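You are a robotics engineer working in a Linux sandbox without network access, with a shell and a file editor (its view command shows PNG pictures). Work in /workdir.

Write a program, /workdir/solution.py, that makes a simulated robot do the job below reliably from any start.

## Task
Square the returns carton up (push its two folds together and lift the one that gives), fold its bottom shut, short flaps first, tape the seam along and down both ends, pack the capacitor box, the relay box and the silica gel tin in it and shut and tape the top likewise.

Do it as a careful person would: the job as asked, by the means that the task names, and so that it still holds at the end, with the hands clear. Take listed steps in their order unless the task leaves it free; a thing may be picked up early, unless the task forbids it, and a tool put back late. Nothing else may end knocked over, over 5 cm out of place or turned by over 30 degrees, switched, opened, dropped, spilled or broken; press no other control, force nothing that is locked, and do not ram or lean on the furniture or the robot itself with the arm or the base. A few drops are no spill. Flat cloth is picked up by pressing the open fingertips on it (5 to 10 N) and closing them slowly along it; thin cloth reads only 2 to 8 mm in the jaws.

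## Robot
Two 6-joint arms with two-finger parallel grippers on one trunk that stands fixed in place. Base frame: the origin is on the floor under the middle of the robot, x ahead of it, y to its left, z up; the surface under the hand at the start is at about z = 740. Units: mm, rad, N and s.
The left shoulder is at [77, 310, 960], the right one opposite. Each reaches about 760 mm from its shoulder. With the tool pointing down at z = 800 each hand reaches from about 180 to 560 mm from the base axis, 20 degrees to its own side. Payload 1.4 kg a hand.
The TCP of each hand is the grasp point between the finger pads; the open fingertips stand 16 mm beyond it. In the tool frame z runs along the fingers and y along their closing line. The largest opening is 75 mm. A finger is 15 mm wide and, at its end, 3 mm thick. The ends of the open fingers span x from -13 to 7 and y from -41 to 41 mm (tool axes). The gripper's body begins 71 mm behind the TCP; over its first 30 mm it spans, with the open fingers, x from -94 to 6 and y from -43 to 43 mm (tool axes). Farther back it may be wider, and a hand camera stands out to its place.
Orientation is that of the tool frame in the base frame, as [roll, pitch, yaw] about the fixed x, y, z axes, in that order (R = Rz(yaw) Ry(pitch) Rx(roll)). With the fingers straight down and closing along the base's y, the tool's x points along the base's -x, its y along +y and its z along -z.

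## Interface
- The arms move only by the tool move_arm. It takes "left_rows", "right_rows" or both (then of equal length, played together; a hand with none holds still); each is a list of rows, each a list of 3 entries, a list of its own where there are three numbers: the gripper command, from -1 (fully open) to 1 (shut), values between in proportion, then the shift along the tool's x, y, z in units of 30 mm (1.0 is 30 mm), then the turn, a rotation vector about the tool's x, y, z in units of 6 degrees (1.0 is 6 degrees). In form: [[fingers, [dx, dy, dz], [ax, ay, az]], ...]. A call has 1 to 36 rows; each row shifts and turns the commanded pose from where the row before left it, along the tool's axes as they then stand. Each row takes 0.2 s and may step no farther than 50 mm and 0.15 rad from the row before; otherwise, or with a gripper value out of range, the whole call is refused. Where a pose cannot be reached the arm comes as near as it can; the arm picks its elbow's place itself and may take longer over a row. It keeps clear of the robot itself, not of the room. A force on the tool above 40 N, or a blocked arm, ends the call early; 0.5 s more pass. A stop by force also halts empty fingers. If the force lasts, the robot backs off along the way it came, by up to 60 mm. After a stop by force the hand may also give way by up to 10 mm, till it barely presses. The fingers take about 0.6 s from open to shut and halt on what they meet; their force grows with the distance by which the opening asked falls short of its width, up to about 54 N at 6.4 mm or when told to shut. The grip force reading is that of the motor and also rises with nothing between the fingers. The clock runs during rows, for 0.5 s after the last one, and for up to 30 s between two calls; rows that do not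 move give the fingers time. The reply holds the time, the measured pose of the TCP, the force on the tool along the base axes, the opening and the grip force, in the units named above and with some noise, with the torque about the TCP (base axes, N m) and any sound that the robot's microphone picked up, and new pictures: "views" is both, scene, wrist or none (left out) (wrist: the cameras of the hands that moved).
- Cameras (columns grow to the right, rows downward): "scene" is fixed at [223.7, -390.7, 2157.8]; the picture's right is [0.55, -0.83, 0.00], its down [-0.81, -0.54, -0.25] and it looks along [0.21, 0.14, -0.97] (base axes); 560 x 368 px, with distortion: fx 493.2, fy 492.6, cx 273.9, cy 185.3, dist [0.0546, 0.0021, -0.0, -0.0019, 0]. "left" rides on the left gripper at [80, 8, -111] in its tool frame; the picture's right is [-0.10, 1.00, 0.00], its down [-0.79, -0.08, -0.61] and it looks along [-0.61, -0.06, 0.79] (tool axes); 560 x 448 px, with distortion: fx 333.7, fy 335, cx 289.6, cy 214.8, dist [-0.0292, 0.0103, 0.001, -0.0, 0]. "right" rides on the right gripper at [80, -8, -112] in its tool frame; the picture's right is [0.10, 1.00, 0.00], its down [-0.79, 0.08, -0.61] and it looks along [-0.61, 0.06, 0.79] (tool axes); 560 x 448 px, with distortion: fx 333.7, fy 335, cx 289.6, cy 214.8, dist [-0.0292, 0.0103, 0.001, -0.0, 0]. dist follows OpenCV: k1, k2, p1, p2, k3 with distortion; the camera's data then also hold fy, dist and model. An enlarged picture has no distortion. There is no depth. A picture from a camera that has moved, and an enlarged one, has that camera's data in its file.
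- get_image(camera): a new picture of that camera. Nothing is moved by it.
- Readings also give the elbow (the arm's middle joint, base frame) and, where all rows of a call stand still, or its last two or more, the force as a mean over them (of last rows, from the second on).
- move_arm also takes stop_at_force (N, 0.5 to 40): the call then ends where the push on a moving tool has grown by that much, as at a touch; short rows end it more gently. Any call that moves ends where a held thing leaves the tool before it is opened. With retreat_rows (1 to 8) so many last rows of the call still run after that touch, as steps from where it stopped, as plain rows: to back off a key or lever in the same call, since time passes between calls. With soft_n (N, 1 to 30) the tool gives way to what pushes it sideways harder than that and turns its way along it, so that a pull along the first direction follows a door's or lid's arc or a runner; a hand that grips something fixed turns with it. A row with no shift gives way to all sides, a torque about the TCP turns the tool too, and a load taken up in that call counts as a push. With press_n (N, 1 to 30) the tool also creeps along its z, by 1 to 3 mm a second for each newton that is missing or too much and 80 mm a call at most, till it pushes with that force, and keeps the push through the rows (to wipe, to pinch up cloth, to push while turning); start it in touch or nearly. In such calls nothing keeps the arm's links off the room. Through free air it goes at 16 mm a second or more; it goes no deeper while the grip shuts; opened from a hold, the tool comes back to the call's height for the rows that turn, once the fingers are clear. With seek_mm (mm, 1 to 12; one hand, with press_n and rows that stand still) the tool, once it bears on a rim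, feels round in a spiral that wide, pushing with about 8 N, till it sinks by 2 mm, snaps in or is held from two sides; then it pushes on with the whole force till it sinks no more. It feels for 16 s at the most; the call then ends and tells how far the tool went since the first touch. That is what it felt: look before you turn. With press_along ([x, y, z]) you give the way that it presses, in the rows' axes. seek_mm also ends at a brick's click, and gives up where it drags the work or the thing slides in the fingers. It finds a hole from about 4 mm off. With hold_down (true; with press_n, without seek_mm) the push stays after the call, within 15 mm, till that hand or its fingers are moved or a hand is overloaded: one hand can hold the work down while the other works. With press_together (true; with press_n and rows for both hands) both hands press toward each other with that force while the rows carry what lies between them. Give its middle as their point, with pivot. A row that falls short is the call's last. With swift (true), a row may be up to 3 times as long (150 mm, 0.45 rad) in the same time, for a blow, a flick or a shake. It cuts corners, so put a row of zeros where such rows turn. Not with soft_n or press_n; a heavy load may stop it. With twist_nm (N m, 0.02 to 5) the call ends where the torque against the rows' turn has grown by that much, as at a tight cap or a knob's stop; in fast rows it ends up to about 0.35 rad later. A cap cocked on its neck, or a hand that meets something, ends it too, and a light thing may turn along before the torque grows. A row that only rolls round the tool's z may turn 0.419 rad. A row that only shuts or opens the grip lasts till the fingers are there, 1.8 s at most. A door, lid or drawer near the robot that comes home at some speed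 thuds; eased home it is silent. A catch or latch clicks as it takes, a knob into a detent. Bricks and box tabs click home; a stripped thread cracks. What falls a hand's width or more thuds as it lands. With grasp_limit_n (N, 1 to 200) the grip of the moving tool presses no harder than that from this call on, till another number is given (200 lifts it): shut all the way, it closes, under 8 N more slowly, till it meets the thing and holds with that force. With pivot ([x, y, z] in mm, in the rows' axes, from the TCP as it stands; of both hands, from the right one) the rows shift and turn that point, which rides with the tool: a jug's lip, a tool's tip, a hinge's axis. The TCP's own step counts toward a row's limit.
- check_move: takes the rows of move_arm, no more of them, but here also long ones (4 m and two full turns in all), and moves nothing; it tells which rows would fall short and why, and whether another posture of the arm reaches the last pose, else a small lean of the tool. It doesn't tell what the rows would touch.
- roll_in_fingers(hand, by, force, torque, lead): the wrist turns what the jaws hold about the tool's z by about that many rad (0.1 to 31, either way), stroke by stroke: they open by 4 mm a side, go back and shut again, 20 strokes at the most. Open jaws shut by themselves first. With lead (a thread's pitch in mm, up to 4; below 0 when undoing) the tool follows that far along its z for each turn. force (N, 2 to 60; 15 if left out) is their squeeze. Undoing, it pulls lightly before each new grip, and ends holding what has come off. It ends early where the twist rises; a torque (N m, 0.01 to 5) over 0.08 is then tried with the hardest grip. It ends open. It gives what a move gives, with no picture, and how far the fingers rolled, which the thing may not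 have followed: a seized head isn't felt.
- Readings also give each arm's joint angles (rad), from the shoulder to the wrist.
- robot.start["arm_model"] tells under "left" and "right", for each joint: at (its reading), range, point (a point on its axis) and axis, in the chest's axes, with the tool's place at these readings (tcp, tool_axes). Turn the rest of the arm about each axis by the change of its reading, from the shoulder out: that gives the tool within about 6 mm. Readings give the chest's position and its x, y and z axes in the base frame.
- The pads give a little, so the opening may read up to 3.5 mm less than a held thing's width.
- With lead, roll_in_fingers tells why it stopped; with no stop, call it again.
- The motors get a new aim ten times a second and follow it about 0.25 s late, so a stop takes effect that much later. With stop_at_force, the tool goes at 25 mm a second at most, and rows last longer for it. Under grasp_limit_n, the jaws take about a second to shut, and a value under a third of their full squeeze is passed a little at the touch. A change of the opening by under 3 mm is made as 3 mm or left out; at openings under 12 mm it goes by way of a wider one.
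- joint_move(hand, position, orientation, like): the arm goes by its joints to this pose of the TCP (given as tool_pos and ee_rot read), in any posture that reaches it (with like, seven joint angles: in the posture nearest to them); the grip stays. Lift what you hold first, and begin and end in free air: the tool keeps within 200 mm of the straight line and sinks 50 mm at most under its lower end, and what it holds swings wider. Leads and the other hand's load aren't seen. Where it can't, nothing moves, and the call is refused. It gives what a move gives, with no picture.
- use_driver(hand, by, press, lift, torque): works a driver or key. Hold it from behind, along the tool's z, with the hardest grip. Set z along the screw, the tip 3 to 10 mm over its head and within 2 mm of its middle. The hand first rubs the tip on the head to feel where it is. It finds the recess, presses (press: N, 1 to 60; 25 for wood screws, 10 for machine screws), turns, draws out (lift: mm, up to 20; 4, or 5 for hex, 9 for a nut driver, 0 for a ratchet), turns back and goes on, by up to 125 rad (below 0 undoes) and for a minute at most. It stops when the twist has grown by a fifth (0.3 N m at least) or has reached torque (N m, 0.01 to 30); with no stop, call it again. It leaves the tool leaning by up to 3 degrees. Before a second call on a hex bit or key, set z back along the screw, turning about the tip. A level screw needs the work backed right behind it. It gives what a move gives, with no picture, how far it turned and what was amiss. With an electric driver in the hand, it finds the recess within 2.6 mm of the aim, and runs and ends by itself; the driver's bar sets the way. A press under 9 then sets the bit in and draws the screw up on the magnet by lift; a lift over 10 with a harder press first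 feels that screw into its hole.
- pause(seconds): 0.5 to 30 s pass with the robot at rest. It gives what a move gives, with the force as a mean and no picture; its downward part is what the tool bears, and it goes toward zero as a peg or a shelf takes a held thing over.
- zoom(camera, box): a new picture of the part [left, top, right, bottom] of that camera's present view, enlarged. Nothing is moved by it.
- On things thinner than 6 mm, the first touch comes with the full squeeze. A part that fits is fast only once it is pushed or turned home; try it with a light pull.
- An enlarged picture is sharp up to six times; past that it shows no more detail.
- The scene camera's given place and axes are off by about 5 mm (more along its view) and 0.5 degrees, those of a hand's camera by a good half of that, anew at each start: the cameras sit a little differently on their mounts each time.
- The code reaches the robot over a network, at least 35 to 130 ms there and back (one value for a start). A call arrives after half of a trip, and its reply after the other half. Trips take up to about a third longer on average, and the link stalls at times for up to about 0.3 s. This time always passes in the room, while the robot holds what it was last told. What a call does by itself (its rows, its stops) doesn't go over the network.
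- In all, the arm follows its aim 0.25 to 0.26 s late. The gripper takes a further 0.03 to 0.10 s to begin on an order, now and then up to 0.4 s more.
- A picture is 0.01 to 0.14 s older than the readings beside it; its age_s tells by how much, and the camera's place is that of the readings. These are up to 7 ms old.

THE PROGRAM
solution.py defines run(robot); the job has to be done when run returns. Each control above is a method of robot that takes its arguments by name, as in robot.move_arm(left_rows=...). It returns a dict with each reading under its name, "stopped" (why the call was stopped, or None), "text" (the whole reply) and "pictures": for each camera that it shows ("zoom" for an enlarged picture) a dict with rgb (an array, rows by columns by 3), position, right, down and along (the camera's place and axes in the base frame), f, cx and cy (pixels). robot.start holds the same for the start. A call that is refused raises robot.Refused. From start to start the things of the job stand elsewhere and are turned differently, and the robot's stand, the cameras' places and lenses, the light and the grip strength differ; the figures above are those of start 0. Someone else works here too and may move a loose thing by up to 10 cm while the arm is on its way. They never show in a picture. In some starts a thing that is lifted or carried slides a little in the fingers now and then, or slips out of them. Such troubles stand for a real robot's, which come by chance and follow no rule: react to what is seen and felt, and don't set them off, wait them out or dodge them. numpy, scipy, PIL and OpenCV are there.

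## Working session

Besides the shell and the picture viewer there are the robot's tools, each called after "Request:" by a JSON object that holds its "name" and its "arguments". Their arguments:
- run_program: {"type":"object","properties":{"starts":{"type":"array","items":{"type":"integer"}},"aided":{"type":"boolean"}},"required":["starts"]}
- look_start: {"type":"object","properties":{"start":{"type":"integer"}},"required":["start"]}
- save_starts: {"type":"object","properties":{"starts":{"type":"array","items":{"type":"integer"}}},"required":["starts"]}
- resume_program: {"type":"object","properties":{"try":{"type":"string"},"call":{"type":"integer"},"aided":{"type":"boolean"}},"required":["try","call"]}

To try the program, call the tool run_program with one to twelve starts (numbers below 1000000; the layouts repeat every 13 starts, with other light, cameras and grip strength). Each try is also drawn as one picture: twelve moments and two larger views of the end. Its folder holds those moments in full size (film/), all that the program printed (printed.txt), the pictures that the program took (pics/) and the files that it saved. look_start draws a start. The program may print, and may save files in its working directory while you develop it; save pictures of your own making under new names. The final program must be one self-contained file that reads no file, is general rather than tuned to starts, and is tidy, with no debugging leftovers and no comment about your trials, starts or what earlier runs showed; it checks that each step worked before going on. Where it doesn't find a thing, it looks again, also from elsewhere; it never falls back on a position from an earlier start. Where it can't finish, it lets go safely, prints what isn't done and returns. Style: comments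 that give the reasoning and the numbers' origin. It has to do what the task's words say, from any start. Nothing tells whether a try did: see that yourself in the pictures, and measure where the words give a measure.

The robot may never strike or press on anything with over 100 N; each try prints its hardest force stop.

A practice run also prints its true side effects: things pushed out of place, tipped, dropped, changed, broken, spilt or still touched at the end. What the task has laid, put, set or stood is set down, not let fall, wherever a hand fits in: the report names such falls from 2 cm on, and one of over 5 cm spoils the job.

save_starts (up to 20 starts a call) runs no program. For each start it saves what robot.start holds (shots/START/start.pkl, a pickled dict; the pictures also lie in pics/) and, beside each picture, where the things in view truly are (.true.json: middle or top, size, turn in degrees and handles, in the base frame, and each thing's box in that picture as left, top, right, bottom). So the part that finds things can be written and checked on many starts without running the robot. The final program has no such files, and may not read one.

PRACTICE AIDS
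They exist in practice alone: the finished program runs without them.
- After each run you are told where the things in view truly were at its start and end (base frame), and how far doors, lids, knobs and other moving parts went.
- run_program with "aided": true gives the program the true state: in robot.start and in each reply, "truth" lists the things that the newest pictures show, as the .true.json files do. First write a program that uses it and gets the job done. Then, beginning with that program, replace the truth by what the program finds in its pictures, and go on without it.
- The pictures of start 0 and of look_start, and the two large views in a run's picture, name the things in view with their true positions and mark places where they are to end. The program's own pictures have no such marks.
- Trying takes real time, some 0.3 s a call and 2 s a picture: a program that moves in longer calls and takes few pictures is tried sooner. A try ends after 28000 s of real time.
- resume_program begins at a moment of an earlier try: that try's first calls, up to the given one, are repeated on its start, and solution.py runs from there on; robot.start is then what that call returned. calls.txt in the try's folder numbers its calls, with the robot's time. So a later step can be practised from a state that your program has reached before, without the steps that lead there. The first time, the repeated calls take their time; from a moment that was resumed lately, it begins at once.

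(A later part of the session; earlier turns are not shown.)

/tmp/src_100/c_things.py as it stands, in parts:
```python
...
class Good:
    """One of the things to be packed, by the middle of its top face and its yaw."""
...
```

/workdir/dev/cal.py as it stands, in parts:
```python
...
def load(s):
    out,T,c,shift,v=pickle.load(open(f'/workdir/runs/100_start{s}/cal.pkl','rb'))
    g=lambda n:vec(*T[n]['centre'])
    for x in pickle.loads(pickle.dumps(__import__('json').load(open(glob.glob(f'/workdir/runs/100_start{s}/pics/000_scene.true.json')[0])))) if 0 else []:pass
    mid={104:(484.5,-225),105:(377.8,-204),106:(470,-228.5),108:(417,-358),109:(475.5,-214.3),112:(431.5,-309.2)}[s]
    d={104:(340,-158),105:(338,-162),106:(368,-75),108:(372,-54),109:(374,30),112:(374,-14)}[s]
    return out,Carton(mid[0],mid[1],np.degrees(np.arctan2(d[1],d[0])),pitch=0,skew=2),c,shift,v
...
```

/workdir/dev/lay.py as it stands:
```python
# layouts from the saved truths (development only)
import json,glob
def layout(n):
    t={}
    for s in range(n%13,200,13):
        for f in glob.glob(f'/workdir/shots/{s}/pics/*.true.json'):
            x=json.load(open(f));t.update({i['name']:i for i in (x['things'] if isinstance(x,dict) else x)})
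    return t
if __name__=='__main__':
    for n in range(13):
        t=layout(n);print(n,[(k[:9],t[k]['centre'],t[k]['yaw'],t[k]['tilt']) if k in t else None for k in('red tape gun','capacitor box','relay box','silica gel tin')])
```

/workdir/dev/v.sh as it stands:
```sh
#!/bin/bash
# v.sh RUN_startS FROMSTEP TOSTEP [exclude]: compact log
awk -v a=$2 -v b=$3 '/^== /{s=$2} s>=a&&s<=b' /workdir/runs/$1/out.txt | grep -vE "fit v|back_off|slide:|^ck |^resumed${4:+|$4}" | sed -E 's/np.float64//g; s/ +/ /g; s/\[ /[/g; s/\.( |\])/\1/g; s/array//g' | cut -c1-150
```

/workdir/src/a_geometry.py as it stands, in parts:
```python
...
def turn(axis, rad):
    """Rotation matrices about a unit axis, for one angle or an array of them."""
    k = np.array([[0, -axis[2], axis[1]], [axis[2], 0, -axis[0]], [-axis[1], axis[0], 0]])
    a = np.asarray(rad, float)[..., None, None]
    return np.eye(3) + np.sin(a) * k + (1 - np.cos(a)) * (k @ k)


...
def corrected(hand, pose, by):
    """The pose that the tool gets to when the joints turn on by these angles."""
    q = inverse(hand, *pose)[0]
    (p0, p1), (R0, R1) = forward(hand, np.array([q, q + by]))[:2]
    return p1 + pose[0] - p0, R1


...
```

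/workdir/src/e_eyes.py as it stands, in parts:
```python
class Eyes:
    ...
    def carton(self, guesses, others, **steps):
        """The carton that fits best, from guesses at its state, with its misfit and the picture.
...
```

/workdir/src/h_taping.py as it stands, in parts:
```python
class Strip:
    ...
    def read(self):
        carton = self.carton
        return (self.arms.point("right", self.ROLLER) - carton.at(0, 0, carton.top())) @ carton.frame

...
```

View /tmp/a.png

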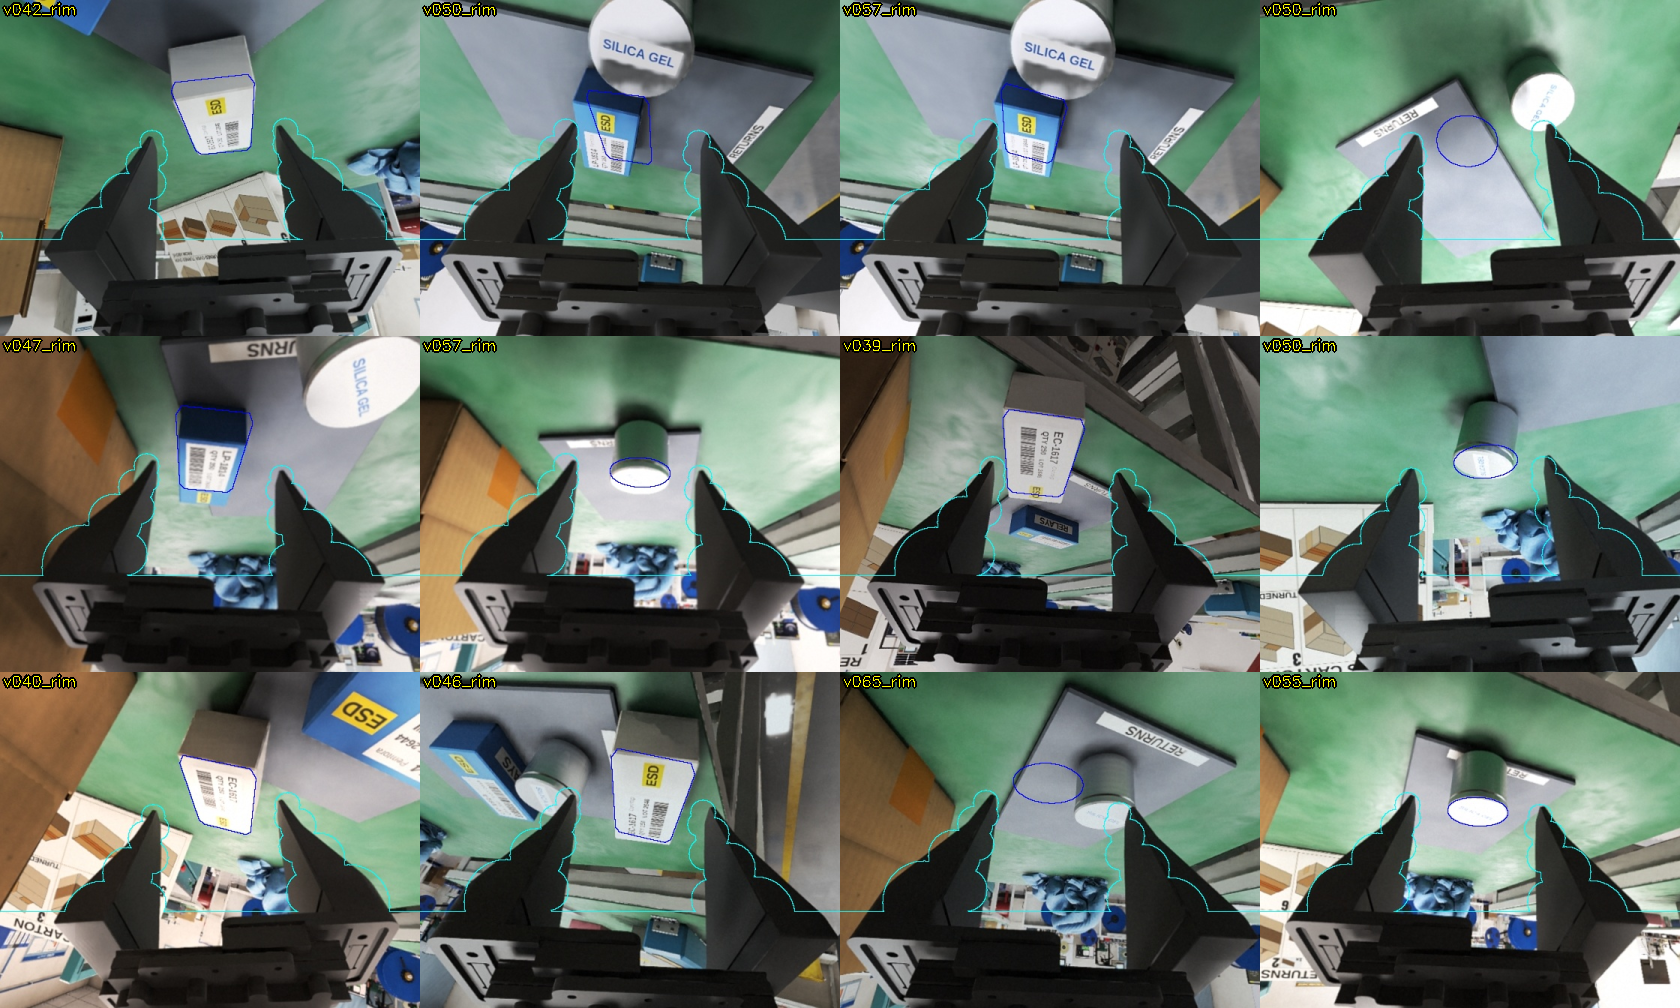

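```bash
cd /workdir; dev/v.sh 101_start125 9 9 | cut -c1-140 | head -50; echo; dev/v.sh 101_start102 9 9 | head -14;  dev/v.sh 101_start102 11 11 | head -40
```

```text
== 9 pack the capacitor box call=342 t=680 real=1268 cpu=74
 look t=680 C(433,-200,y4,p90,s87)
 T KBF=90 cap[573 7 769]y3t0 [518 -190 792] y3 t90 mid=[431 -198] FBF=90 LBF=90 LW=88 rel[480 104 766]y-108t0 RBF=90 sil[401 76 771]y65t0
 grip (0, 25, 0) [14 32.5 37.1 12.6 -0 0 ]
 grip 12 (0, 30, -20) [330 -10 786] 0 (0, 30, 0)
 rim v040_rim cap([586 8 786],y3) 0.51
 take_good:52 t=688 | l [595 3 808] e=[2 -1 1] F=[-6 3 0]
 T KBF=90 cap[573 7 769]y3t0 [518 -190 792] y3 t90 mid=[431 -198] FBF=90 LW=88 rel[480 104 766]y-108t0 RBF=90 sil[401 76 771]y65t0
 land:100 STOP t=690 | l [597 3 809] e=[0 0 0] F=[-2 1 0]
 land:100 STOP t=691 | l [596 3 808] e=[0 0 0] F=[3 -1 1]
 land:100 STOP t=692 | l [597 3 809] e=[0 0 0] F=[-3 1 1]
 land left 809
Trying to pack the capacitor box: a finger came down on the capacitor box.
 look t=700 C(433,-198,y4,p90,s87)
 T KBF=90 cap[573 7 769]y3t0 [518 -190 792] y3 t90 mid=[431 -198] LW=88 rel[480 104 766]y-108t0 RBF=90 sil[402 76 771]y65t0
 look t=706 C(434,-198,y4,p90,s87)
 T KBF=90 cap[573 7 769]y3t0 [518 -190 792] y3 t90 mid=[431 -198] FBF=90 LBF=90 LW=88 rel[480 104 766]y-108t0 sil[402 76 771]y65t0
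 rim v044_rim cap([574 8 788],y3) 0.94
 grip (0, 25, 0) [13.5 32 37.1 12.6 -0 0 ]
 grip 11 (0, 40, 0) [330 140 786] 60 (180, 28, 0)
 rim v045_rim cap([584 11 788],y3) 0.39
 take_good:52 t=719 | l [587 8 810] e=[1 0 2] F=[-2 2 1]
 T KBF=90 cap[573 7 769]y3t0 [518 -190 792] y3 t90 mid=[431 -198] FBF=90 LBF=90 LW=88 rel[480 104 766]y-108t0 sil[402 76 771]y65t0
 land:100 STOP t=725 | l [586 9 754] e=[0 0 0] F=[2 -2 2]
 land left 754
 take_good:57 t=726 | l [586 10 768] e=[0 1 -3] F=[0 0 0]
 T KBF=90 cap[573 7 769]y3t0 [518 -190 792] y3 t90 mid=[431 -198] FBF=90 LBF=90 LW=88 rel[480 104 766]y-108t0 RBF=90 sil[402 76 771]y65t0
 take_good:58 t=730 | l [585 10 769] e=[-2 2 -2] F=[-2 1 0] w=53.2
 T KBF=90 cap[573 4 769]y3t0 [518 -190 792] y3 t90 mid=[431 -198] FBF=90 LBF=90 LW=88 rel[480 104 766]y-108t0 RBF=90 sil[402 76 771]y65t0
 take_good:60 t=732 | l [584 11 820] e=[-2 2 -6] F=[0 0 -2] w=53.2
 T KBF=90 cap[572 5 819]y3t1 [518 -190 792] y3 t90 mid=[431 -198] FBF=90 LBF=90 LW=88 rel[480 104 766]y-108t0 sil[402 76 771]y65t0
 put_good:71 t=742 | l [325 132 790] e=[0 1 0] F=[0 -1 -1] w=53.2
 T KBF=90 cap[331 138 793]y-121t14 [518 -190 792] y3 t90 mid=[431 -198] FBF=90 LBF=90 LW=88 rel[480 104 766]y-108t0 sil[402 76 771]y65t0
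 land:100 STOP t=745 | l [321 133 769] e=[0 0 0] F=[2 0 1] w=53.2
 land left 769
WARN hits left -7 ball 38 row 0 of 1
 put_good:75 t=746 | l [322 132 770] e=[-3 1 1] F=[-1 1 0] w=64.3
 T KBF=90 cap[328 143 766]y-117t8 [518 -190 792] y3 t90 mid=[431 -198] FBF=90 LBF=90 LW=88 rel[480 104 766]y-108t0 sil[402 76 771]y65t0
 put_good:78 t=748 | l [324 132 835] e=[-1 1 0] F=[0 0 -1] w=64.3
 T KBF=90 cap[328 143 766]y-117t8 [518 -190 792] y3 t90 mid=[431 -198] LBF=90 LW=88 rel[480 104 766]y-108t0 RBF=90 sil[402 76 771]y65t0
 rim v046_rim cap([328 150 792],y62) 0.38
 take_good:52 t=762 | r [345 149 805] e=[8 2 2] F=[-2 -3 0]
 T KBF=90 cap[328 143 766]y-117t8 [518 -190 792] y3 t90 mid=[431 -198] FBF=90 LBF=90 LW=88 rel[480 104 766]y-108t0 RBF=90 sil[405 113 771]y6
 land:100 STOP t=764 | r [343 151 801] e=[0 0 0] F=[-1 -2 2]
 land:100 STOP t=765 | r [343 152 800] e=[0 0 0] F=[-1 0 2]
 land:100 STOP t=766 | r [342 152 800] e=[0 0 0] F=[-2 -2 1]
 land right 800
Trying to pack the capacitor box: a finger came down on the capacitor box.
 look t=772 C(434,-198,y4,p90,s87)
 T KBF=90 cap[328 143 766]y-117t8 [518 -190 792] y3 t90 mid=[431 -198] FBF=90 LBF=90 LW=88 rel[480 104 766]y-108t0 RBF=90 sil[405 113 771]y6

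== 9 pack the capacitor box call=364 t=729 real=1357 cpu=73
 look t=729 C(445,-197,y3,p90,s88)
 T KBF=90 cap[646 77 769]y-45t0 [535 -180 792] y3 t90 mid=[448 -187] FBF=90 LBF=90 LW=88 rel[532 140 766]y-90t0 RBF=90 sil[417 123 771]y75t0
 grip (0, 25, 0) [14.1 33 37.1 12.6 0 0 ]
 grip 14 (0, 40, 10) [480 20 786] 0 (0, 40, 0)
 rim v042_rim cap([645 78 789],y-46) 0.51
 take_good:52 t=739 | l [657 65 811] e=[3 -2 3] F=[-4 1 1]
 T KBF=90 cap[646 77 769]y-45t0 [536 -184 792] y2 t90 mid=[449 -189] FBF=90 LBF=90 rel[532 140 766]y-90t0 RBF=90 RW=88 sil[417 123 771]y75t0
 land:100 STOP t=742 | l [656 65 792] e=[0 0 0] F=[-1 0 0]
 land:100 STOP t=742 | l [657 66 792] e=[0 0 0] F=[-1 0 0]
 land:100 STOP t=744 | l [657 66 792] e=[0 0 0] F=[1 0 0]
 land left 792
Trying to pack the capacitor box: a finger came down on the capacitor box.
 look t=752 C(446,-200,y3,p90,s88)
== 11 pack the silica gel tin call=483 t=938 real=1619 cpu=87
 look t=944 C(441,-198,y5,p90,s88)
 T KBF=90 cap[413 -156 768]y95t4 [531 -179 792] y4 t90 mid=[444 -187] FBF=90 rel[483 -146 765]y96t0 RBF=90 RW=88 sil[417 123 771]y75t0
 grip (180, 30, 12) [23.5 29.2 26.1 18.4 0.5 0.4]
 rim v055_rim sil([426 123 798],y-1) 0.61
 | right hand out of reach, approached as far as the arm can: row 3 (row 3: the arm would meet the other arm; short by 9.0 mm and 0.0 rad)
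 take_good:52 STOP t=952 | r [393 109 824] e=[0 0 0] F=[-3 -4 0]
 T KBF=90 cap[413 -156 768]y95t4 [531 -179 792] y4 t90 mid=[444 -187] FBF=90 LBF=90 LW=88 rel[483 -146 765]y96t0 RBF=90 sil[417 123 771]y75t0
 land:100 STOP t=959 | r [392 109 753] e=[0 0 0] F=[0 1 1]
 land right 753
 take_good:57 t=960 | r [392 111 767] e=[-1 1 -2] F=[0 0 -1]
 T KBF=90 cap[413 -156 768]y95t4 [531 -179 792] y4 t90 mid=[444 -187] FBF=90 LBF=90 LW=88 rel[483 -146 765]y96t0 RBF=90 sil[417 123 771]y75t0
 take_good:58 t=967 | r [391 110 769] e=[-2 1 -1] F=[-1 0 0]
 T KBF=90 cap[413 -156 768]y95t4 [531 -179 792] y4 t90 mid=[444 -187] FBF=90 LBF=90 LW=88 rel[483 -146 765]y96t0 RBF=90 sil[420 123 771]y76t0
 take_good:60 t=970 | r [391 111 820] e=[-2 2 -5] F=[1 0 -1]
 T KBF=90 cap[413 -156 768]y95t4 [531 -179 792] y4 t90 mid=[444 -187] FBF=90 LBF=90 LW=88 rel[483 -146 765]y96t0 RBF=90 sil[420 123 771]y76t0
Trying to pack the silica gel tin: the silica gel tin is not in the hand.
 look t=974 C(442,-198,y5,p90,s88)
 T KBF=90 cap[413 -156 768]y95t4 [531 -179 792] y4 t90 mid=[444 -187] FBF=90 LBF=90 LW=88 rel[483 -146 765]y96t0 RBF=90 sil[420 123 771]y76t0
 | right hand out of reach, approached as far as the arm can: row 3 (row 3: the arm would meet the other arm; short by 15.0 mm and 0.017 rad)
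Trying to pack the silica gel tin: an arm was stopped on its way.
 look t=982 C(442,-198,y5,p90,s88)
 T KBF=90 cap[413 -156 768]y95t4 [531 -179 792] y4 t90 mid=[444 -187] FBF=90 LBF=90 LW=88 rel[483 -146 765]y96t0 RBF=90 sil[420 123 771]y76t0
 | right hand out of reach, approached as far as the arm can: row 1 (row 1: the arm would meet the other arm; short by 18.0 mm and 0.017 rad)
Trying to pack the silica gel tin: an arm was stopped on its way.
 look t=990 C(442,-198,y5,p90,s88)
 T KBF=90 cap[413 -156 768]y95t4 [531 -179 792] y4 t90 mid=[444 -187] FBF=90 LBF=90 LW=88 rel[483 -146 765]y96t0 RBF=90 sil[420 123 771]y76t0
 | right hand out of reach, approached as far as the arm can: row 1 (row 1: the arm would meet the other arm; short by 9.0 mm and 0.0 rad)
Trying to pack the silica gel tin: an arm was stopped on its way.
 look t=997 C(442,-198,y5,p90,s88)
 T KBF=90 cap[413 -156 768]y95t4 [531 -179 792] y4 t90 mid=[444 -187] FBF=90 LBF=90 LW=88 rel[483 -146 765]y96t0 RBF=90 sil[420 123 771]y76t0
 | right hand out of reach, approached as far as the arm can: row 1 (row 1: the arm would meet the other arm; short by 11.0 mm and 0.0 rad)
Trying to pack the silica gel tin: an arm was stopped on its way.
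GAVE UP pack the silica gel tin
 T KBF=90 cap[413 -156 768]y95t4 [531 -179 792] y4 t90 mid=[444 -187] FBF=90 LBF=90 LW=88 rel[483 -146 765]y96t0 RBF=90 sil[420 123 771]y76t0
END t=1004
 T end KBF=90 cap[413 -156 768]y95t4 [531 -179 792] y4 t90 mid=[444 -187] FBF=90 LBF=90 LW=88 rel[483 -146 765]y96t0 RBF=90 sil[420 123 771]y76t0
```

```bash
cd /workdir; cat src/b_motion.py
```

```text
# ----------------------------------------------------------------------------- motion
NOTHING = np.zeros((0, 4))


class Trouble(Exception):
    """A step did not work out."""


class Arms:
    """Moves the two arms, and keeps track of the commanded poses that rows start from."""

    def __init__(self, robot):
        self.robot = robot
        self.reading = robot.start
        self.command = {h: self.pose(h) for h in HANDS}
        self.grip = {h: float(np.clip(1 - self.width(h) / 37.5, -1, 1)) for h in HANDS}
        self.load = dict.fromkeys(HANDS, NOTHING)  # balls of what a hand carries
        self.unsure = set()  # hands whose commanded pose is known only roughly
        self.sounds = []
        self.random = np.random.default_rng(0)

    def as_read(self, hand):
        return vec(*self.reading[hand + "_tool_pos"]), Rotation.from_euler("xyz", self.reading[hand + "_ee_rot"]).as_matrix()

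    def pose(self, hand):
        return corrected(hand, self.as_read(hand), JOINT_ERRORS[hand])

    def correct(self, hand, errors):
        self.command[hand] = corrected(hand, self.command[hand], errors - JOINT_ERRORS[hand])
        JOINT_ERRORS[hand] = errors

    def point(self, hand, point=FINGERTIP):
        p, R = self.pose(hand)
        return p + R @ point

    def force(self, hand):
        return vec(*self.reading[hand + "_wrist_force"])

    def width(self, hand):
        return self.reading[hand + "_grip_width"]

    def joints(self, hand):
        return inverse(hand, *self.command[hand])[0]

    def balls(self, hand, q=None, grip=None):
        tool = np.vstack([hand_balls(hand, self.grip[hand] if grip is None else grip), self.load[hand]])
        return arm_balls(hand, self.joints(hand) if q is None else q, tool)

    def play(self, paths, settle=1, **options):
        """Runs paths (hand: one pose a row) together. Returns whether they ran to their end."""
        count = max(len(path) for path in paths.values()) + settle
        paths = {h: list(path) + [path[-1]] * (count - len(path)) for h, path in paths.items()}
        for first in range(0, count, 36):
            rows = {}
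            for hand, path in paths.items():
                part = path[first:first + 36]
                told = [corrected(hand, pose, -JOINT_ERRORS[hand]) for pose in (self.command[hand], *part)]
                rows[hand + "_rows"] = [[self.grip[hand], (R0.T @ (p - p0) / 30).tolist(), (rotvec(R0.T @ R) / (6 * DEG)).tolist()]
                                        for (p0, R0), (p, R) in zip(told, told[1:])]
                self.command[hand] = part[-1]
            self.reading = self.robot.move_arm(**rows, **options)
            self.sounds += re.findall("rip|snap|thud", str(self.reading.get("heard")))
            if self.reading["stopped"] or "out of reach" in self.reading["text"]:
                # The robot takes its command back to about where the tool has got to.
                self.command.update({hand: self.pose(hand) for hand in paths})
                self.unsure.update(paths)
                return False
        return True

    def move(self, *stations, step=20.0, swing=0.1, settle=1, **options):
        """Straight lines through stations ({hand: pose}); the hands reach each one together.
        step (mm) and swing (rad) are the most that a row of 0.2 s covers."""
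        paths = {h: [self.command[h]] for h in stations[0]}
        for station in stations:
            legs = {h: (p - paths[h][-1][0], rotvec(paths[h][-1][1].T @ R)) for h, (p, R) in station.items()}
            n = int(max(max(np.linalg.norm(d) / step, np.linalg.norm(w) / swing) for d, w in legs.values())) + 1
            for hand, (d, w) in legs.items():
                p, R = paths[hand][-1]
                paths[hand] += [(p + d * i / n, R @ Rotation.from_rotvec(w * i / n).as_matrix())
                                for i in range(1, n + 1)]
        return self.play({h: path[1:] for h, path in paths.items()}, settle, **options)

    def wait(self, seconds):
        self.reading = self.robot.pause(seconds=seconds)

    def shifted(self, hand, by):
        p, R = self.command[hand]
        return p + by, R

    def fingers(self, grips, rows=3, **options):
        self.grip.update(grips)
        self.play({h: [self.command[h]] for h in grips}, rows - 1, **options)

    def land(self, hand, level, drop=50, force=6):
        """Lowers a hand until it meets something at about this level, and gives its fingertips' height."""
        p, R = self.command[hand]
        for _ in range(3):
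            self.move({hand: (p - drop * Z, R)}, step=2.5, stop_at_force=force)
            self.command[hand] = vec(p[0], p[1], self.command[hand][0][2]), R  # a touch leaves it on its line
            if self.point(hand)[2] < level + 9:  # higher up, the joints' friction may have passed for a touch
                break
        return self.point(hand)[2]

    def room(self, hand, p, R, boxes, grip=None, other=None, pinched=()):
        """How comfortable poses are, in mm: the least of the clearance (the fingertips, which
        are to touch things, aside) and the reach margin, with 0.01 rad counted as 1 mm.
        In a pinch, the fingers are clear of all but the boxes that are pinched."""
        q, spare = inverse(hand, p, R)
        room, within = 100 * spare, spare > 0
        if within.any():
            balls = self.balls(hand, q[within], grip)
            gaps = np.minimum(np.delete(arm_gaps(hand, balls, boxes), [] if pinched else FINGERTIP_BALLS, -1).min(-1),
                              box_gaps(balls, pinched)[:, 2 * len(FINGER_BALLS):].min(-1))
            room[within] = np.minimum(room[within], gaps if other is None else np.minimum(gaps, ball_gap(balls, other) - 10))
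        return room

    def least_room(self, hand, poses, boxes, grip=None, other=None):
        return self.room(hand, *stack(poses), boxes, grip, other).min()

    def easiest(self, hand, options, poses, boxes, grip=None, enough=10.0):
        """The first of the options whose poses leave enough room, or else the one that leaves most."""
        return max(options, key=lambda option: min(enough, self.least_room(hand, poses(option), boxes, grip)))

    def route(self, hand, goal, other, boxes, margin):
        """Joint angles of a way to `goal` that keeps clear of the boxes and the other arm's balls,
        and its clearances. It is direct if it can be, else found by a two-tree random search and
        shortened. Like a rubber band, it is then pushed off whatever it passes closely."""
        start = self.joints(hand)

        def gaps(q):
            balls, spare = self.balls(hand, q), inverse(hand, *forward(hand, q)[:2])[1]
            return np.concatenate([arm_gaps(hand, balls, boxes), np.stack([ball_gap(balls, other) - 10, 1000 * spare], -1)], -1)

        def clearance(q):
            return gaps(q).min(-1)

        def spread(way, apart):
            marks = np.r_[0, np.cumsum(np.abs(np.diff(way, axis=0)).max(1))]
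            return np.array([np.interp(np.linspace(0, marks[-1], 3 + int(marks[-1] / apart)), marks, q) for q in np.transpose(way)]).T

        ends = [(forward(hand, q)[0], clearance(q) - 2) for q in (start, goal)]

        def free(*way):
            q = spread(way, 0.035)
            p = forward(hand, q)[0]
            # Near its ends the way may be as tight as those ends are.
            need = np.min([c + 0.2 * np.linalg.norm(p - e, axis=1) for e, c in ends], 0)
            return bool((clearance(q) >= np.minimum(need, margin)).all())

        trees = [[(start, None)], [(goal, None)]]
        way = [start, goal] if free(start, goal) else None
        for trial in range(1500):
            if way:
                break
            tree, far = trees[trial % 2], trees[1 - trial % 2]
            middle = start + (goal - start) * self.random.random()
            aim = np.clip(middle + self.random.normal(size=6) * vec(0.3, 0.4, 0.5, 0.6, 0.5, 0.5) * (1 + trial / 500),
                          LOW + 0.1, HIGH - vec(0.1, 0.1, 0.5, 0.1, 0.2, 0.1))
            aim[2], aim[4] = max(aim[2], 0.45), max(aim[4], -1.33)
            near = min(tree, key=lambda node: np.abs(node[0] - aim).sum())
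            aim = near[0] + (aim - near[0]) * min(1.0, self.random.uniform(0.1, 0.7) / np.abs(aim - near[0]).max())
            if not free(near[0], aim):
                continue
            tree.append((aim, near))
            meet = min(far, key=lambda node: np.abs(node[0] - aim).sum())
            if free(aim, meet[0]):
                halves = []
                for node in (tree[-1], meet):
                    halves.append([])
                    while node:
                        halves[-1].append(node[0])
                        node = node[1]
                way = (halves[0][::-1] + halves[1])[::-1 if trial % 2 else 1]
        if not way:
            raise Trouble("no clear way for the %s arm" % hand)
        for _ in range(30 if len(way) > 2 else 0):
            i, j = sorted(self.random.choice(len(way) - 1, 2, replace=False))
            a = way[i] + (way[i + 1] - way[i]) * self.random.random()
            b = way[j] + (way[j + 1] - way[j]) * self.random.random()
            if free(a, b):
                way = way[:i + 1] + [a, b] + way[j + 1:]
        band = spread(way, 0.07)
        for _ in range(20 if clearance(band).min() < 40 else 0):
            crowding = np.exp(-gaps(band[1:-1, None] + 0.01 * np.eye(7, 6)).clip(min=0) / 9).sum(-1)
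            slope = crowding[:, :6] - crowding[:, 6:]
            band[1:-1] += 0.3 * np.diff(band, 2, axis=0) - 0.02 * slope / (np.linalg.norm(slope, axis=1, keepdims=True) + 0.04)
            way = band.copy() if free(*band) else way
        way = spread(way, 0.004)
        return way, clearance(way)

    def reset(self, hand):
        """Rows are steps, so an error in the commanded pose would last. A move by joints sets it anew."""
        p, R = corrected(hand, self.command[hand], -JOINT_ERRORS[hand])
        self.unsure.remove(hand)
        with contextlib.suppress(self.robot.Refused):
            self.reading = self.robot.joint_move(hand=hand, position=p.tolist(), like=list(self.reading[hand + "_joint angles"]),
                                                 orientation=Rotation.from_matrix(R).as_euler("xyz").tolist())

    def travel(self, goals, boxes, grips=None, margin=22.0, step=42.0):
        """Takes hands through free air to their goal poses, one after the other, or together
        where their ways allow it. The grips change before the hands set off."""
        ways, ends = {}, {}
        for hand, goal in goals.items():
            ends[hand], spare = inverse(hand, *goal)
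            if spare < 0:
                raise Trouble("a pose is out of the %s arm's reach" % hand)
        for hand in self.unsure & set(goals):
            self.reset(hand)
        wait = 2 * any(self.grip[hand] != grip for hand, grip in (grips or {}).items())
        self.grip.update(grips or {})
        # A hand whose goal is still taken up by the other arm goes second.
        for hand in sorted(goals, key=lambda h: -ball_gap(self.balls(h, ends[h]), self.balls(OTHER[h]))):
            other = OTHER[hand]
            fine, clear = self.route(hand, ends[hand], self.balls(other, ends[other] if ways else None), boxes, margin)
            ps, Rs = forward(hand, fine)[:2]
            length = np.maximum(np.linalg.norm(np.diff(ps, axis=0), axis=1) / step,
                                np.linalg.norm(rotvec(np.swapaxes(Rs[:-1], 1, 2) @ Rs[1:]), axis=1) / 0.125)
            # The arm follows late and so cuts corners, the less the slower it goes.
            length = np.r_[0, np.cumsum(length / np.clip(clear[1:] / 50, 0.4, 1))]
            marks = np.linspace(0, length[-1], 2 + int(length[-1]))[1:]
            ways[hand] = np.vstack([fine[[0] * wait], fine[np.searchsorted(length, marks[:-1])], ends[hand]])
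        count = max(len(q) for q in ways.values())
        both = [self.balls(h, q[np.minimum(np.arange(count), len(q) - 1)]) for h, q in ways.items()]
        together = len(both) == 2 and ball_gap(*both).min() > 40
        for group in [list(ways)] if together else [[h] for h in ways]:
            if not self.play({h: list(zip(*forward(h, ways[h])[:2])) for h in group}):
                raise Trouble("an arm was stopped on its way")
```

```bash
cd /workdir; sed -n '/^def board_edge/,/^def slot_side/p' src/d_pictures.py | head -80; sed -n '/^def corrected/,/^def /p' src/a_geometry.py; grep -n "JOINT_ERRORS" src/a_geometry.py; cat dev/cal3.py | head -40; python3 - <<'E'
import pickle
L=pickle.load(open('/workdir/runs/101_start118/log.pkl','rb'))
print(type(L),len(L)); print(L[5] if not isinstance(L,dict) else L.keys())
E
```

```text
def board_edge(view):
    """Pixels along the outline of the flat carton in a hand's picture, where strong light bleaches
    the board to a pale yellow. Only those count that lie on a sharp edge and on the convex hull."""
    tones = view.tones()
    red, blue, light = np.moveaxis(tones, -1, 0)
    board = colours(view)[0] | (light > 5.35) & (red > -0.012) & (blue < -0.06)
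    patches = blobs(opened(board & ~view.hidden, 5), 3000)
    if not patches:
        return np.zeros((0, 2))
    patch = np.any(patches, 0)
    hull = cv2.fillConvexPoly(np.zeros(patch.shape, np.uint8), cv2.convexHull(cv2.findNonZero(np.uint8(patch))), 1)
    clear = cv2.erode(np.uint8(~view.hidden), np.ones((15, 15)), borderValue=0) > 0
    sharp = np.linalg.norm(np.gradient(tones, axis=(0, 1)), axis=(0, 3)) > 0.02
    rim = patch & (cv2.erode(np.uint8(patch), np.ones((3, 3))) == 0) & (cv2.erode(hull, np.ones((7, 7))) == 0)
    return np.argwhere(rim & clear & sharp)[::5, ::-1].astype(float)


def outside(view, pixels, points):
    """How far pixels lie outside the outline of a flat convex solid, in pixels, more or less."""
    rays, places = points - view.position, view.on_level(pixels, TABLE_Z)
    shadow = (view.position + rays * (TABLE_Z - view.position[2]) / rays[:, 2:])[:, :2]
    sides = ConvexHull(shadow).equations
    return (places[:, :2] @ sides[:, :2].T + sides[:, 2]).max(1) * view.K[0, 0] / np.linalg.norm(places - view.position, axis=1)


def fit_joints(shots, flat):
    """The joint errors that make the flat carton fit the hands' pictures ({hand: [(view, pose as read)]}),
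    and the carton where the hands find it. Gives also the median misfit, in pixels."""
    # How large the unknowns usually are: of each arm the joints' errors and its camera's shift and turn,
    # as fitted to many pictures; the scene camera's error in x, y and yaw; the blur of the edges.
    usual = np.r_[2 * (1.2, 0.8, 0.8, 2.5, 2.2, 2.3, 3, 3, 3, 0.35, 0.35, 0.35), 12, 12, 0.6, 1]
    data = [(i, hand, view, pose, inverse(hand, *pose)[0], board_edge(view)) for i, hand in enumerate(HANDS) for view, pose in shots[hand]]

    def misfits(unknowns):
        arms, (x, y, yaw, blur) = unknowns[:24].reshape(2, 4, 3), unknowns[24:]
        points = flat.moved(x=x, y=y, yaw=yaw).outline().reshape(-1, 3)
        for i, hand, view, pose, q, edge in data:
            p, R = forward(hand, q + arms[i, :2].ravel() * DEG)[:2]
            mounted = p + R @ arms[i, 2], R @ Rotation.from_rotvec(arms[i, 3] * DEG).as_matrix()
            yield outside(view.carried(pose, mounted), edge, points) - blur

    def cost(scaled, within):
        # Neighbouring pixels share their errors, so that some 60 of them tell as much as one.
        misfit = np.concatenate(list(misfits(scaled * usual)))
        return np.r_[0.13 * misfit / np.sqrt(1 + (misfit / within) ** 2), scaled]

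    scaled = 0 * usual
    for within in (40, 10, 3):
        scaled = least_squares(cost, scaled, args=[within], ftol=1e-3, max_nfev=8).x
    found = scaled * usual
    errors = {hand: found[12 * i:12 * i + 6] * DEG for i, hand in enumerate(HANDS)}
    return errors, flat.moved(x=found[24], y=found[25]), np.median(np.abs(np.concatenate([[99], *misfits(found)])))


def match_gun(view):
    """The gun that best fits the red in a picture, either way up, and its misfit."""
    places = grid(np.arange(100, 1000, CELL), np.arange(-950, 200, CELL), TABLE_Z + 48)
    red = red_mask(view)
    votes = np.float32(np.where(view.sample(red, places) > 0.5, 1, -0.6) * view.sees(places))
    fits = []
    for side in (1, -1):
        matches = []
        for yaw in range(-180, 180, 10):
            shape = np.zeros((81, 81), np.float32)
            for part in Gun(0, 0, yaw, side).outline():
                cv2.fillConvexPoly(shape, cv2.convexHull(np.int32(part[:, 1::-1] / CELL + 40.5)), 1)
            _, score, _, (j, i) = cv2.minMaxLoc(cv2.filter2D(votes, -1, shape, borderType=cv2.BORDER_CONSTANT))
            matches.append((score, *places[i, j, :2], yaw))
        fits.append(fit_outline(view, red, Gun(*max(matches)[1:], side), dict(x=5, y=5, yaw=4)))
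    return min(fits, key=lambda fit: fit[1])


def match_rim(view, guess, reach, cell, spin=10, near=False):
    """Looks for a good within `reach` and `spin` of a guess: an edge all round its top face, with the
    right colour just inside. From near by, the foot of each side that is in sight counts too, and its
    distance is fitted. Gives the best match and its score, from 0 to 1."""
    span = np.arange(-reach - 110, reach + 110, cell)
    places = guess.top + grid(span, span, 0)
    scale = view.K[0, 0] / np.linalg.norm(guess.top - view.position)
    tones = view.sample(view.tones(max(0.6, 0.7 * cell * scale)), places)
def corrected(hand, pose, by):
    """The pose that the tool gets to when the joints turn on by these angles."""
    q = inverse(hand, *pose)[0]
    (p0, p1), (R0, R1) = forward(hand, np.array([q, q + by]))[:2]
    return p1 + pose[0] - p0, R1


def place(hand, R, point, where, force=None, weights=()):
70:JOINT_ERRORS = {hand: np.zeros(6) for hand in HANDS}
114:    motors = q - JOINT_ERRORS[hand]
from cal import *
import time
def lands(s):
    # (hand, read pose) at landings on the table in run 090
    o=[];f=open(f'/workdir/runs/090_start{s}/log.pkl','rb');R=[]
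    try:
        while 1:R.append(pickle.load(f)[-1])
    except EOFError:pass
    L=open(f'/workdir/runs/090_start{s}/out.txt').read().split('== 2')[0].split('\n')
    for i,l in enumerate(L):
        m=re.match(r' +land:\d+ STOP t=(\d+) \| (l|r) \[ *(-?\d+) +(-?\d+) +(\d+)',l)
        if m:
            h=HANDS[m[2]=='r'];flat=any('lift_fold' in x for x in L[i:i+7])
            for r in R:
                if abs(r['clock']-int(m[1]))<=.51:
                    P=vec(*r[h+'_tool_pos']),Rotation.from_euler('xyz',r[h+'_ee_rot']).as_matrix()
                    if abs((P[0]+P[1]@FINGERTIP)[2]-int(m[5]))<.6:o.append((h,P,flat));break
    return o
W={h:[(vec(x,y,z),down(hd,l,sd)) for x,y,z in((400,-60*1 if h=='left' else -320,760),(450,-190,930)) for hd,l,sd in((0,10,-30*SIDE[h]),(-60*SIDE[h],40,0),(0,60,0))] for h in HANDS}
for s in (104,105,106,108,109,112):
    out,true,c,shift,sv=load(s);seen=c.moved(x=-shift[0],y=-shift[1]);print(s,'seen-true',round(seen.x-true.x),round(seen.y-true.y),'old',round(c.x-true.x),round(c.y-true.y))
    ref=None
    for n in (12,6,4):
        shots={}
        for hand in HANDS:
            d=[(v,pose,q) for h,v,pose,q,_ in out if h==hand];q=np.array([x[2] for x in d]);pick=[int(np.abs(q-q.mean(0)).sum(1).argmax())]
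            for _ in range(min(n,len(d))-1):pick.append(int(np.min([np.linalg.norm(q-q[i],axis=1) for i in pick],0).argmax()))
            shots[hand]=[d[i][:2] for i in pick]
        t=time.time();E,f,m=fit_joints(shots,seen);tips={h:np.array([corrected(h,P,E[h])[0]-P[0] for P in W[h]]) for h in HANDS};ref=ref or tips
        print(f'  n={n} {time.time()-t:.1f}s mis {m:.2f} carton {f.x-true.x:.1f} {f.y-true.y:.1f}',*[(E[h]/DEG) for h in HANDS],'size',*[np.linalg.norm(tips[h],axis=1).max().round() for h in HANDS],'vs12',*[np.linalg.norm(tips[h]-ref[h],axis=1).max().round(1) for h in HANDS])
        if n==12:print('     lands',*[f"{h[0]}{'T' if fl else 'c'}{(P[0]+P[1]@FINGERTIP)[2]:.0f}>{(Q[0]+Q[1]@FINGERTIP)[2]:.0f}" for h,P,fl in lands(s)[:8] for Q in [corrected(h,P,E[h])]])
<class 'tuple'> 3Traceback (most recent call last):
  File "<stdin>", line 3, in <module>
IndexError: tuple index out of range
```

```bash
cd /workdir; export OMP_NUM_THREADS=1; cat > dev/ev.py <<'E'
import sys;sys.path.insert(0,'/workdir/dev')
from har import *
def log(d):
    f=open(d+'/log.pkl','rb');R=[]
    try:
        while 1:R.append(pickle.load(f))
    except EOFError:pass
    return R
if __name__=='__main__':
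  for d in sorted(glob.glob('/workdir/runs/%s_start*'%sys.argv[1])):
    job=pickle.load(open(d+'/ck_1.pkl','rb'))[0];R=log(d);E=job.JE
    T={}
    for n,a,r in R[:25]:
        for t in r.get('truth',[]):T.setdefault(t['name'],t)
    c=T['returns carton'] if 'returns carton' in T else None
    u=turn(Z,c['yaw']*DEG)@X;mid=vec(*c['centre'])+85*u
    o=[f"{d[-3:]} frame{np.round(job.carton.middle-mid)[:2]}"]
    for n,g in job.goods.items():
        if g and n in T:o.append(f"{n[:3]}{np.round(g.top-vec(*T[n]['centre']))[:2]}")
    print(*o)
    o=[];last=None
    for n,a,r in R:
        for h in HANDS:
            if h+'_grip_width' not in r:continue
            w=r[h+'_grip_width']
            for t in r.get('truth',[]):
                if t['name'] in Good.SIZES and abs(w+1-Good.SIZES[t['name']][1])<2.5:
                    P=vec(*r[h+'_tool_pos']),Rotation.from_euler('xyz',r[h+'_ee_rot']).as_matrix();Q=corrected(h,P,E[h]);g=vec(*t['centre'])
                    if np.linalg.norm(g-P[0])<50 and (h,t['name'])!=last:
                        last=h,t['name'];o.append(f"{h[0]}.{t['name'][:3]}@{g[:2].astype(int)} dir{np.round(Q[1][:2,1],1)} raw{(P[0]-g)@P[1][:,1]:.0f} cor{(Q[0]-g)@Q[1][:,1]:.0f}")
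    for x in o:print('     ',x)
E
python3 dev/ev.py 101 2>&1 | sed 's/ \+/ /g'
```

```text
Traceback (most recent call last):
 File "/workdir/dev/ev.py", line 16, in <module>
 u=turn(Z,c['yaw']*DEG)@X;mid=vec(*c['centre'])+85*u
 ~^^^^^^^
TypeError: 'NoneType' object is not subscriptable
```

```bash
cd /workdir; export OMP_NUM_THREADS=1; python3 - <<'E'
import sys;sys.path.insert(0,'dev')
from ev import *
R=log('runs/101_start118')
for n,a,r in R[:4]:print(n,str(a)[:60],type(r.get('truth')),str(r.get('truth'))[:200])
E
sed -n '/^def truth/,/^def /p' dev/dbg.py
```

```text
{'left': (array([268.3, 452.9, 966.3]), array([[-1., -0., -0.],
       [-0.,  1.,  0.],
       [ 0.,  0., -1.]])), 'right': (array([ 225. , -585.8, 1050. ]), array([[-0.5,  0.9,  0.2],
       [ 0.8,  0.5, -0.4],
       [-0.4,  0. , -0.9]]))} {'left': -1.0, 'right': -1.0} <class 'NoneType'> None
{'left': (array([373.1,  65.4, 954.5]), array([[-0.9,  0.3, -0.2],
       [ 0.3,  0.7, -0.6],
       [ 0. , -0.6, -0.8]])), 'right': (array([ 225. , -585.8, 1050. ]), array([[-0.5,  0.9,  0.2],
       [ 0.8,  0.5, -0.4],
       [-0.4,  0. , -0.9]]))} {'left': -1, 'right': -1.0} <class 'NoneType'> None
{'left': (array([297.1, -98.5, 906.3]), array([[-0.9,  0.3,  0.2],
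       [ 0.3,  0.9, -0.1],
       [-0.3, -0. , -1. ]])), 'right': (array([ 225. , -585.8, 1050. ]), array([[-0.5,  0.9,  0.2],
       [ 0.8,  0.5, -0.4],
       [-0.4,  0. , -0.9]]))} {'left': -1, 'right': -1.0} <class 'NoneType'> None
{'left': (array([250. ,  -1.7, 954.5]), array([[-0.9, -0.3,  0.2],
       [-0.3,  0.7, -0.6],
       [ 0. , -0.6, -0.8]])), 'right': (array([ 225. , -585.8, 1050. ]), array([[-0.5,  0.9,  0.2],
       [ 0.8,  0.5, -0.4],
       [-0.4,  0. , -0.9]]))} {'left': -1, 'right': -1.0} <class 'NoneType'> None
def truth(a):
    t=a.robot.check_move(right_rows=[[a.grip['right'],[0,0,0],[0,0,0]]]).get('truth') or []
    return {x['name'].replace('returns carton','').strip() or 'carton':x for x in t}
def state(a,tag='',gun=False):
```

```bash
cd /workdir; export OMP_NUM_THREADS=1; ls runs/101_start118/pics | head -5; cat > dev/ev.py <<'E'
import sys;sys.path.insert(0,'/workdir/dev')
from har import *
def log(d):
    f=open(d+'/log.pkl','rb');R=[]
    try:
        while 1:R.append(pickle.load(f)[-1])
    except EOFError:pass
    return R
N=r'\[ *(-?\d+) +(-?\d+) +(-?\d+)\]'
def holds(d):
    R=log(d);L=open(d+'/out.txt').read().split('\n')
    for l,l2 in zip(L,L[1:]):
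        m=re.match(r' +(take_good:6\d|put_good:7[01]) t=(\d+) \| (l|r) '+N+r'.* w=([\d.]+)',l)
        if not m:continue
        h=HANDS[m[3]=='r'];w=float(m[7]);r=min((r for r in R if abs(r['clock']-int(m[2]))<.6),key=lambda r:abs(r['clock']-int(m[2])))
        P=vec(*r[h+'_tool_pos']),Rotation.from_euler('xyz',r[h+'_ee_rot']).as_matrix()
        gs=[(n,vec(*map(int,g))) for n,*g in re.findall('(cap|rel|sil)'+N,l2)]
        if gs:
            n,g=min(gs,key=lambda g:np.linalg.norm(g[1]-P[0]))
            if np.linalg.norm(g-P[0])<55:yield h,n,g,P
def true_flat(d):
    import json
    t=json.load(open(d+'/pics/000_scene.true.json'));t=t['things'] if isinstance(t,dict) else t
    return {x['name']:x for x in t}
if __name__=='__main__':
  for d in sorted(glob.glob('/workdir/runs/%s_start*'%sys.argv[1])):
    job=pickle.load(open(d+'/ck_1.pkl','rb'))[0];E=job.JE
    txt=open(d+'/out.txt').read()
    a=re.findall(r'look t=\d+ C\((-?\d+),(-?\d+),y-?\d+,p90.*\n.*mid=\[ *(-?\d+)\. +(-?\d+)\.',txt);a=np.float32(a)
    print(d[-3:],'frame',np.median(a[:,:2]-a[:,2:],0),*[f"\n    {h[0]}.{n}@{g[:2].astype(int)} dir{np.round(Q[1][:2,1],1)} raw{(P[0]-g)@P[1][:,1]:.0f} cor{(Q[0]-g)@Q[1][:,1]:.0f}" for h,n,g,P in list(holds(d))[::2][:4] for Q in [corrected(h,P,E[h])]])
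E
python3 dev/ev.py 101 2>&1 | sed 's/ \+/ /g' | tr -d '\n' | sed 's/\([0-9][0-9][0-9] frame\)/\n\1/g'
```

```text
000_left.json
000_left.png
000_right.json
000_right.png
000_scene.json

100 frame [ 8. -3.]
101 frame [ 5. -2.]  l.cap@[577 131] dir[0.7 0.7] raw-1 cor6  r.cap@[383 24] dir[0. 1.] raw-3 cor-3  l.rel@[449 200] dir[-1. 0.] raw-2 cor-3  r.rel@[321 25] dir[-0.5 0.9] raw-5 cor-9
102 frame [ -3. -10.]  l.cap@[642 78] dir[0.7 0.7] raw1 cor-0  r.cap@[481 24] dir[0. 1.] raw6 cor-6  l.rel@[533 139] dir[1. 0.] raw1 cor-1  r.rel@[359 22] dir[-0. 1.] raw8 cor-2
117 frame [ -3. -12.]
118 frame [ 6. -15.]  l.cap@[467 152] dir[-0.6 0.8] raw7 cor-27  r.cap@[433 35] dir[0. 1.] raw-1 cor-15
119 frame [-3. 7.]  l.cap@[423 82] dir[1. 0.] raw-2 cor-9  r.cap@[483 10] dir[0. 1.] raw6 cor5  l.rel@[551 170] dir[0.9 0.4] raw0 cor-4  r.rel@[369 43] dir[-0. 1.] raw6 cor5
120 frame [-12. -14.]  l.cap@[582 171] dir[-0.3 1. ] raw1 cor-13  r.cap@[341 -2] dir[0. 1.] raw13 cor-12  l.rel@[500 101] dir[1. 0.2] raw0 cor-4  r.rel@[484 32] dir[-0. 1.] raw13 cor-16
121 frame [0. 3.]
122 frame [-4. 5.]  l.cap@[630 85] dir[0.9 0.1] raw4 cor-1  r.cap@[372 37] dir[-0.5 0.9] raw7 cor3  l.rel@[537 147] dir[-1. 0.] raw-5 cor7  r.rel@[366 44] dir[-0. 1.] raw7 cor1
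123 frame [-2. -4.]  l.cap@[597 326] dir[0.4 0.9] raw1 cor-2  r.cap@[328 51] dir[-0.9 0.5] raw12 cor1  l.rel@[492 263] dir[1. 0.2] raw1 cor2  r.rel@[328 25] dir[-0.5 0.9] raw15 cor-1
124 frame [-6.5 -8.5]  l.cap@[507 168] dir[0.9 0.4] raw1 cor-4  r.cap@[392 24] dir[-0. 1.] raw4 cor-8  l.rel@[391 142] dir[1. 0.2] raw0 cor-7  r.rel@[451 23] dir[-0. 1.] raw3 cor-10
125 frame [0.5 0. ]  l.cap@[572 5] dir[-0.1 1. ] raw-3 cor5  r.cap@[324 145] dir[-0.9 0.4] raw3 cor-0  l.rel@[480 104] dir[-1. 0.3] raw-1 cor2  r.rel@[327 138] dir[-0.5 0.9] raw4 cor4
```

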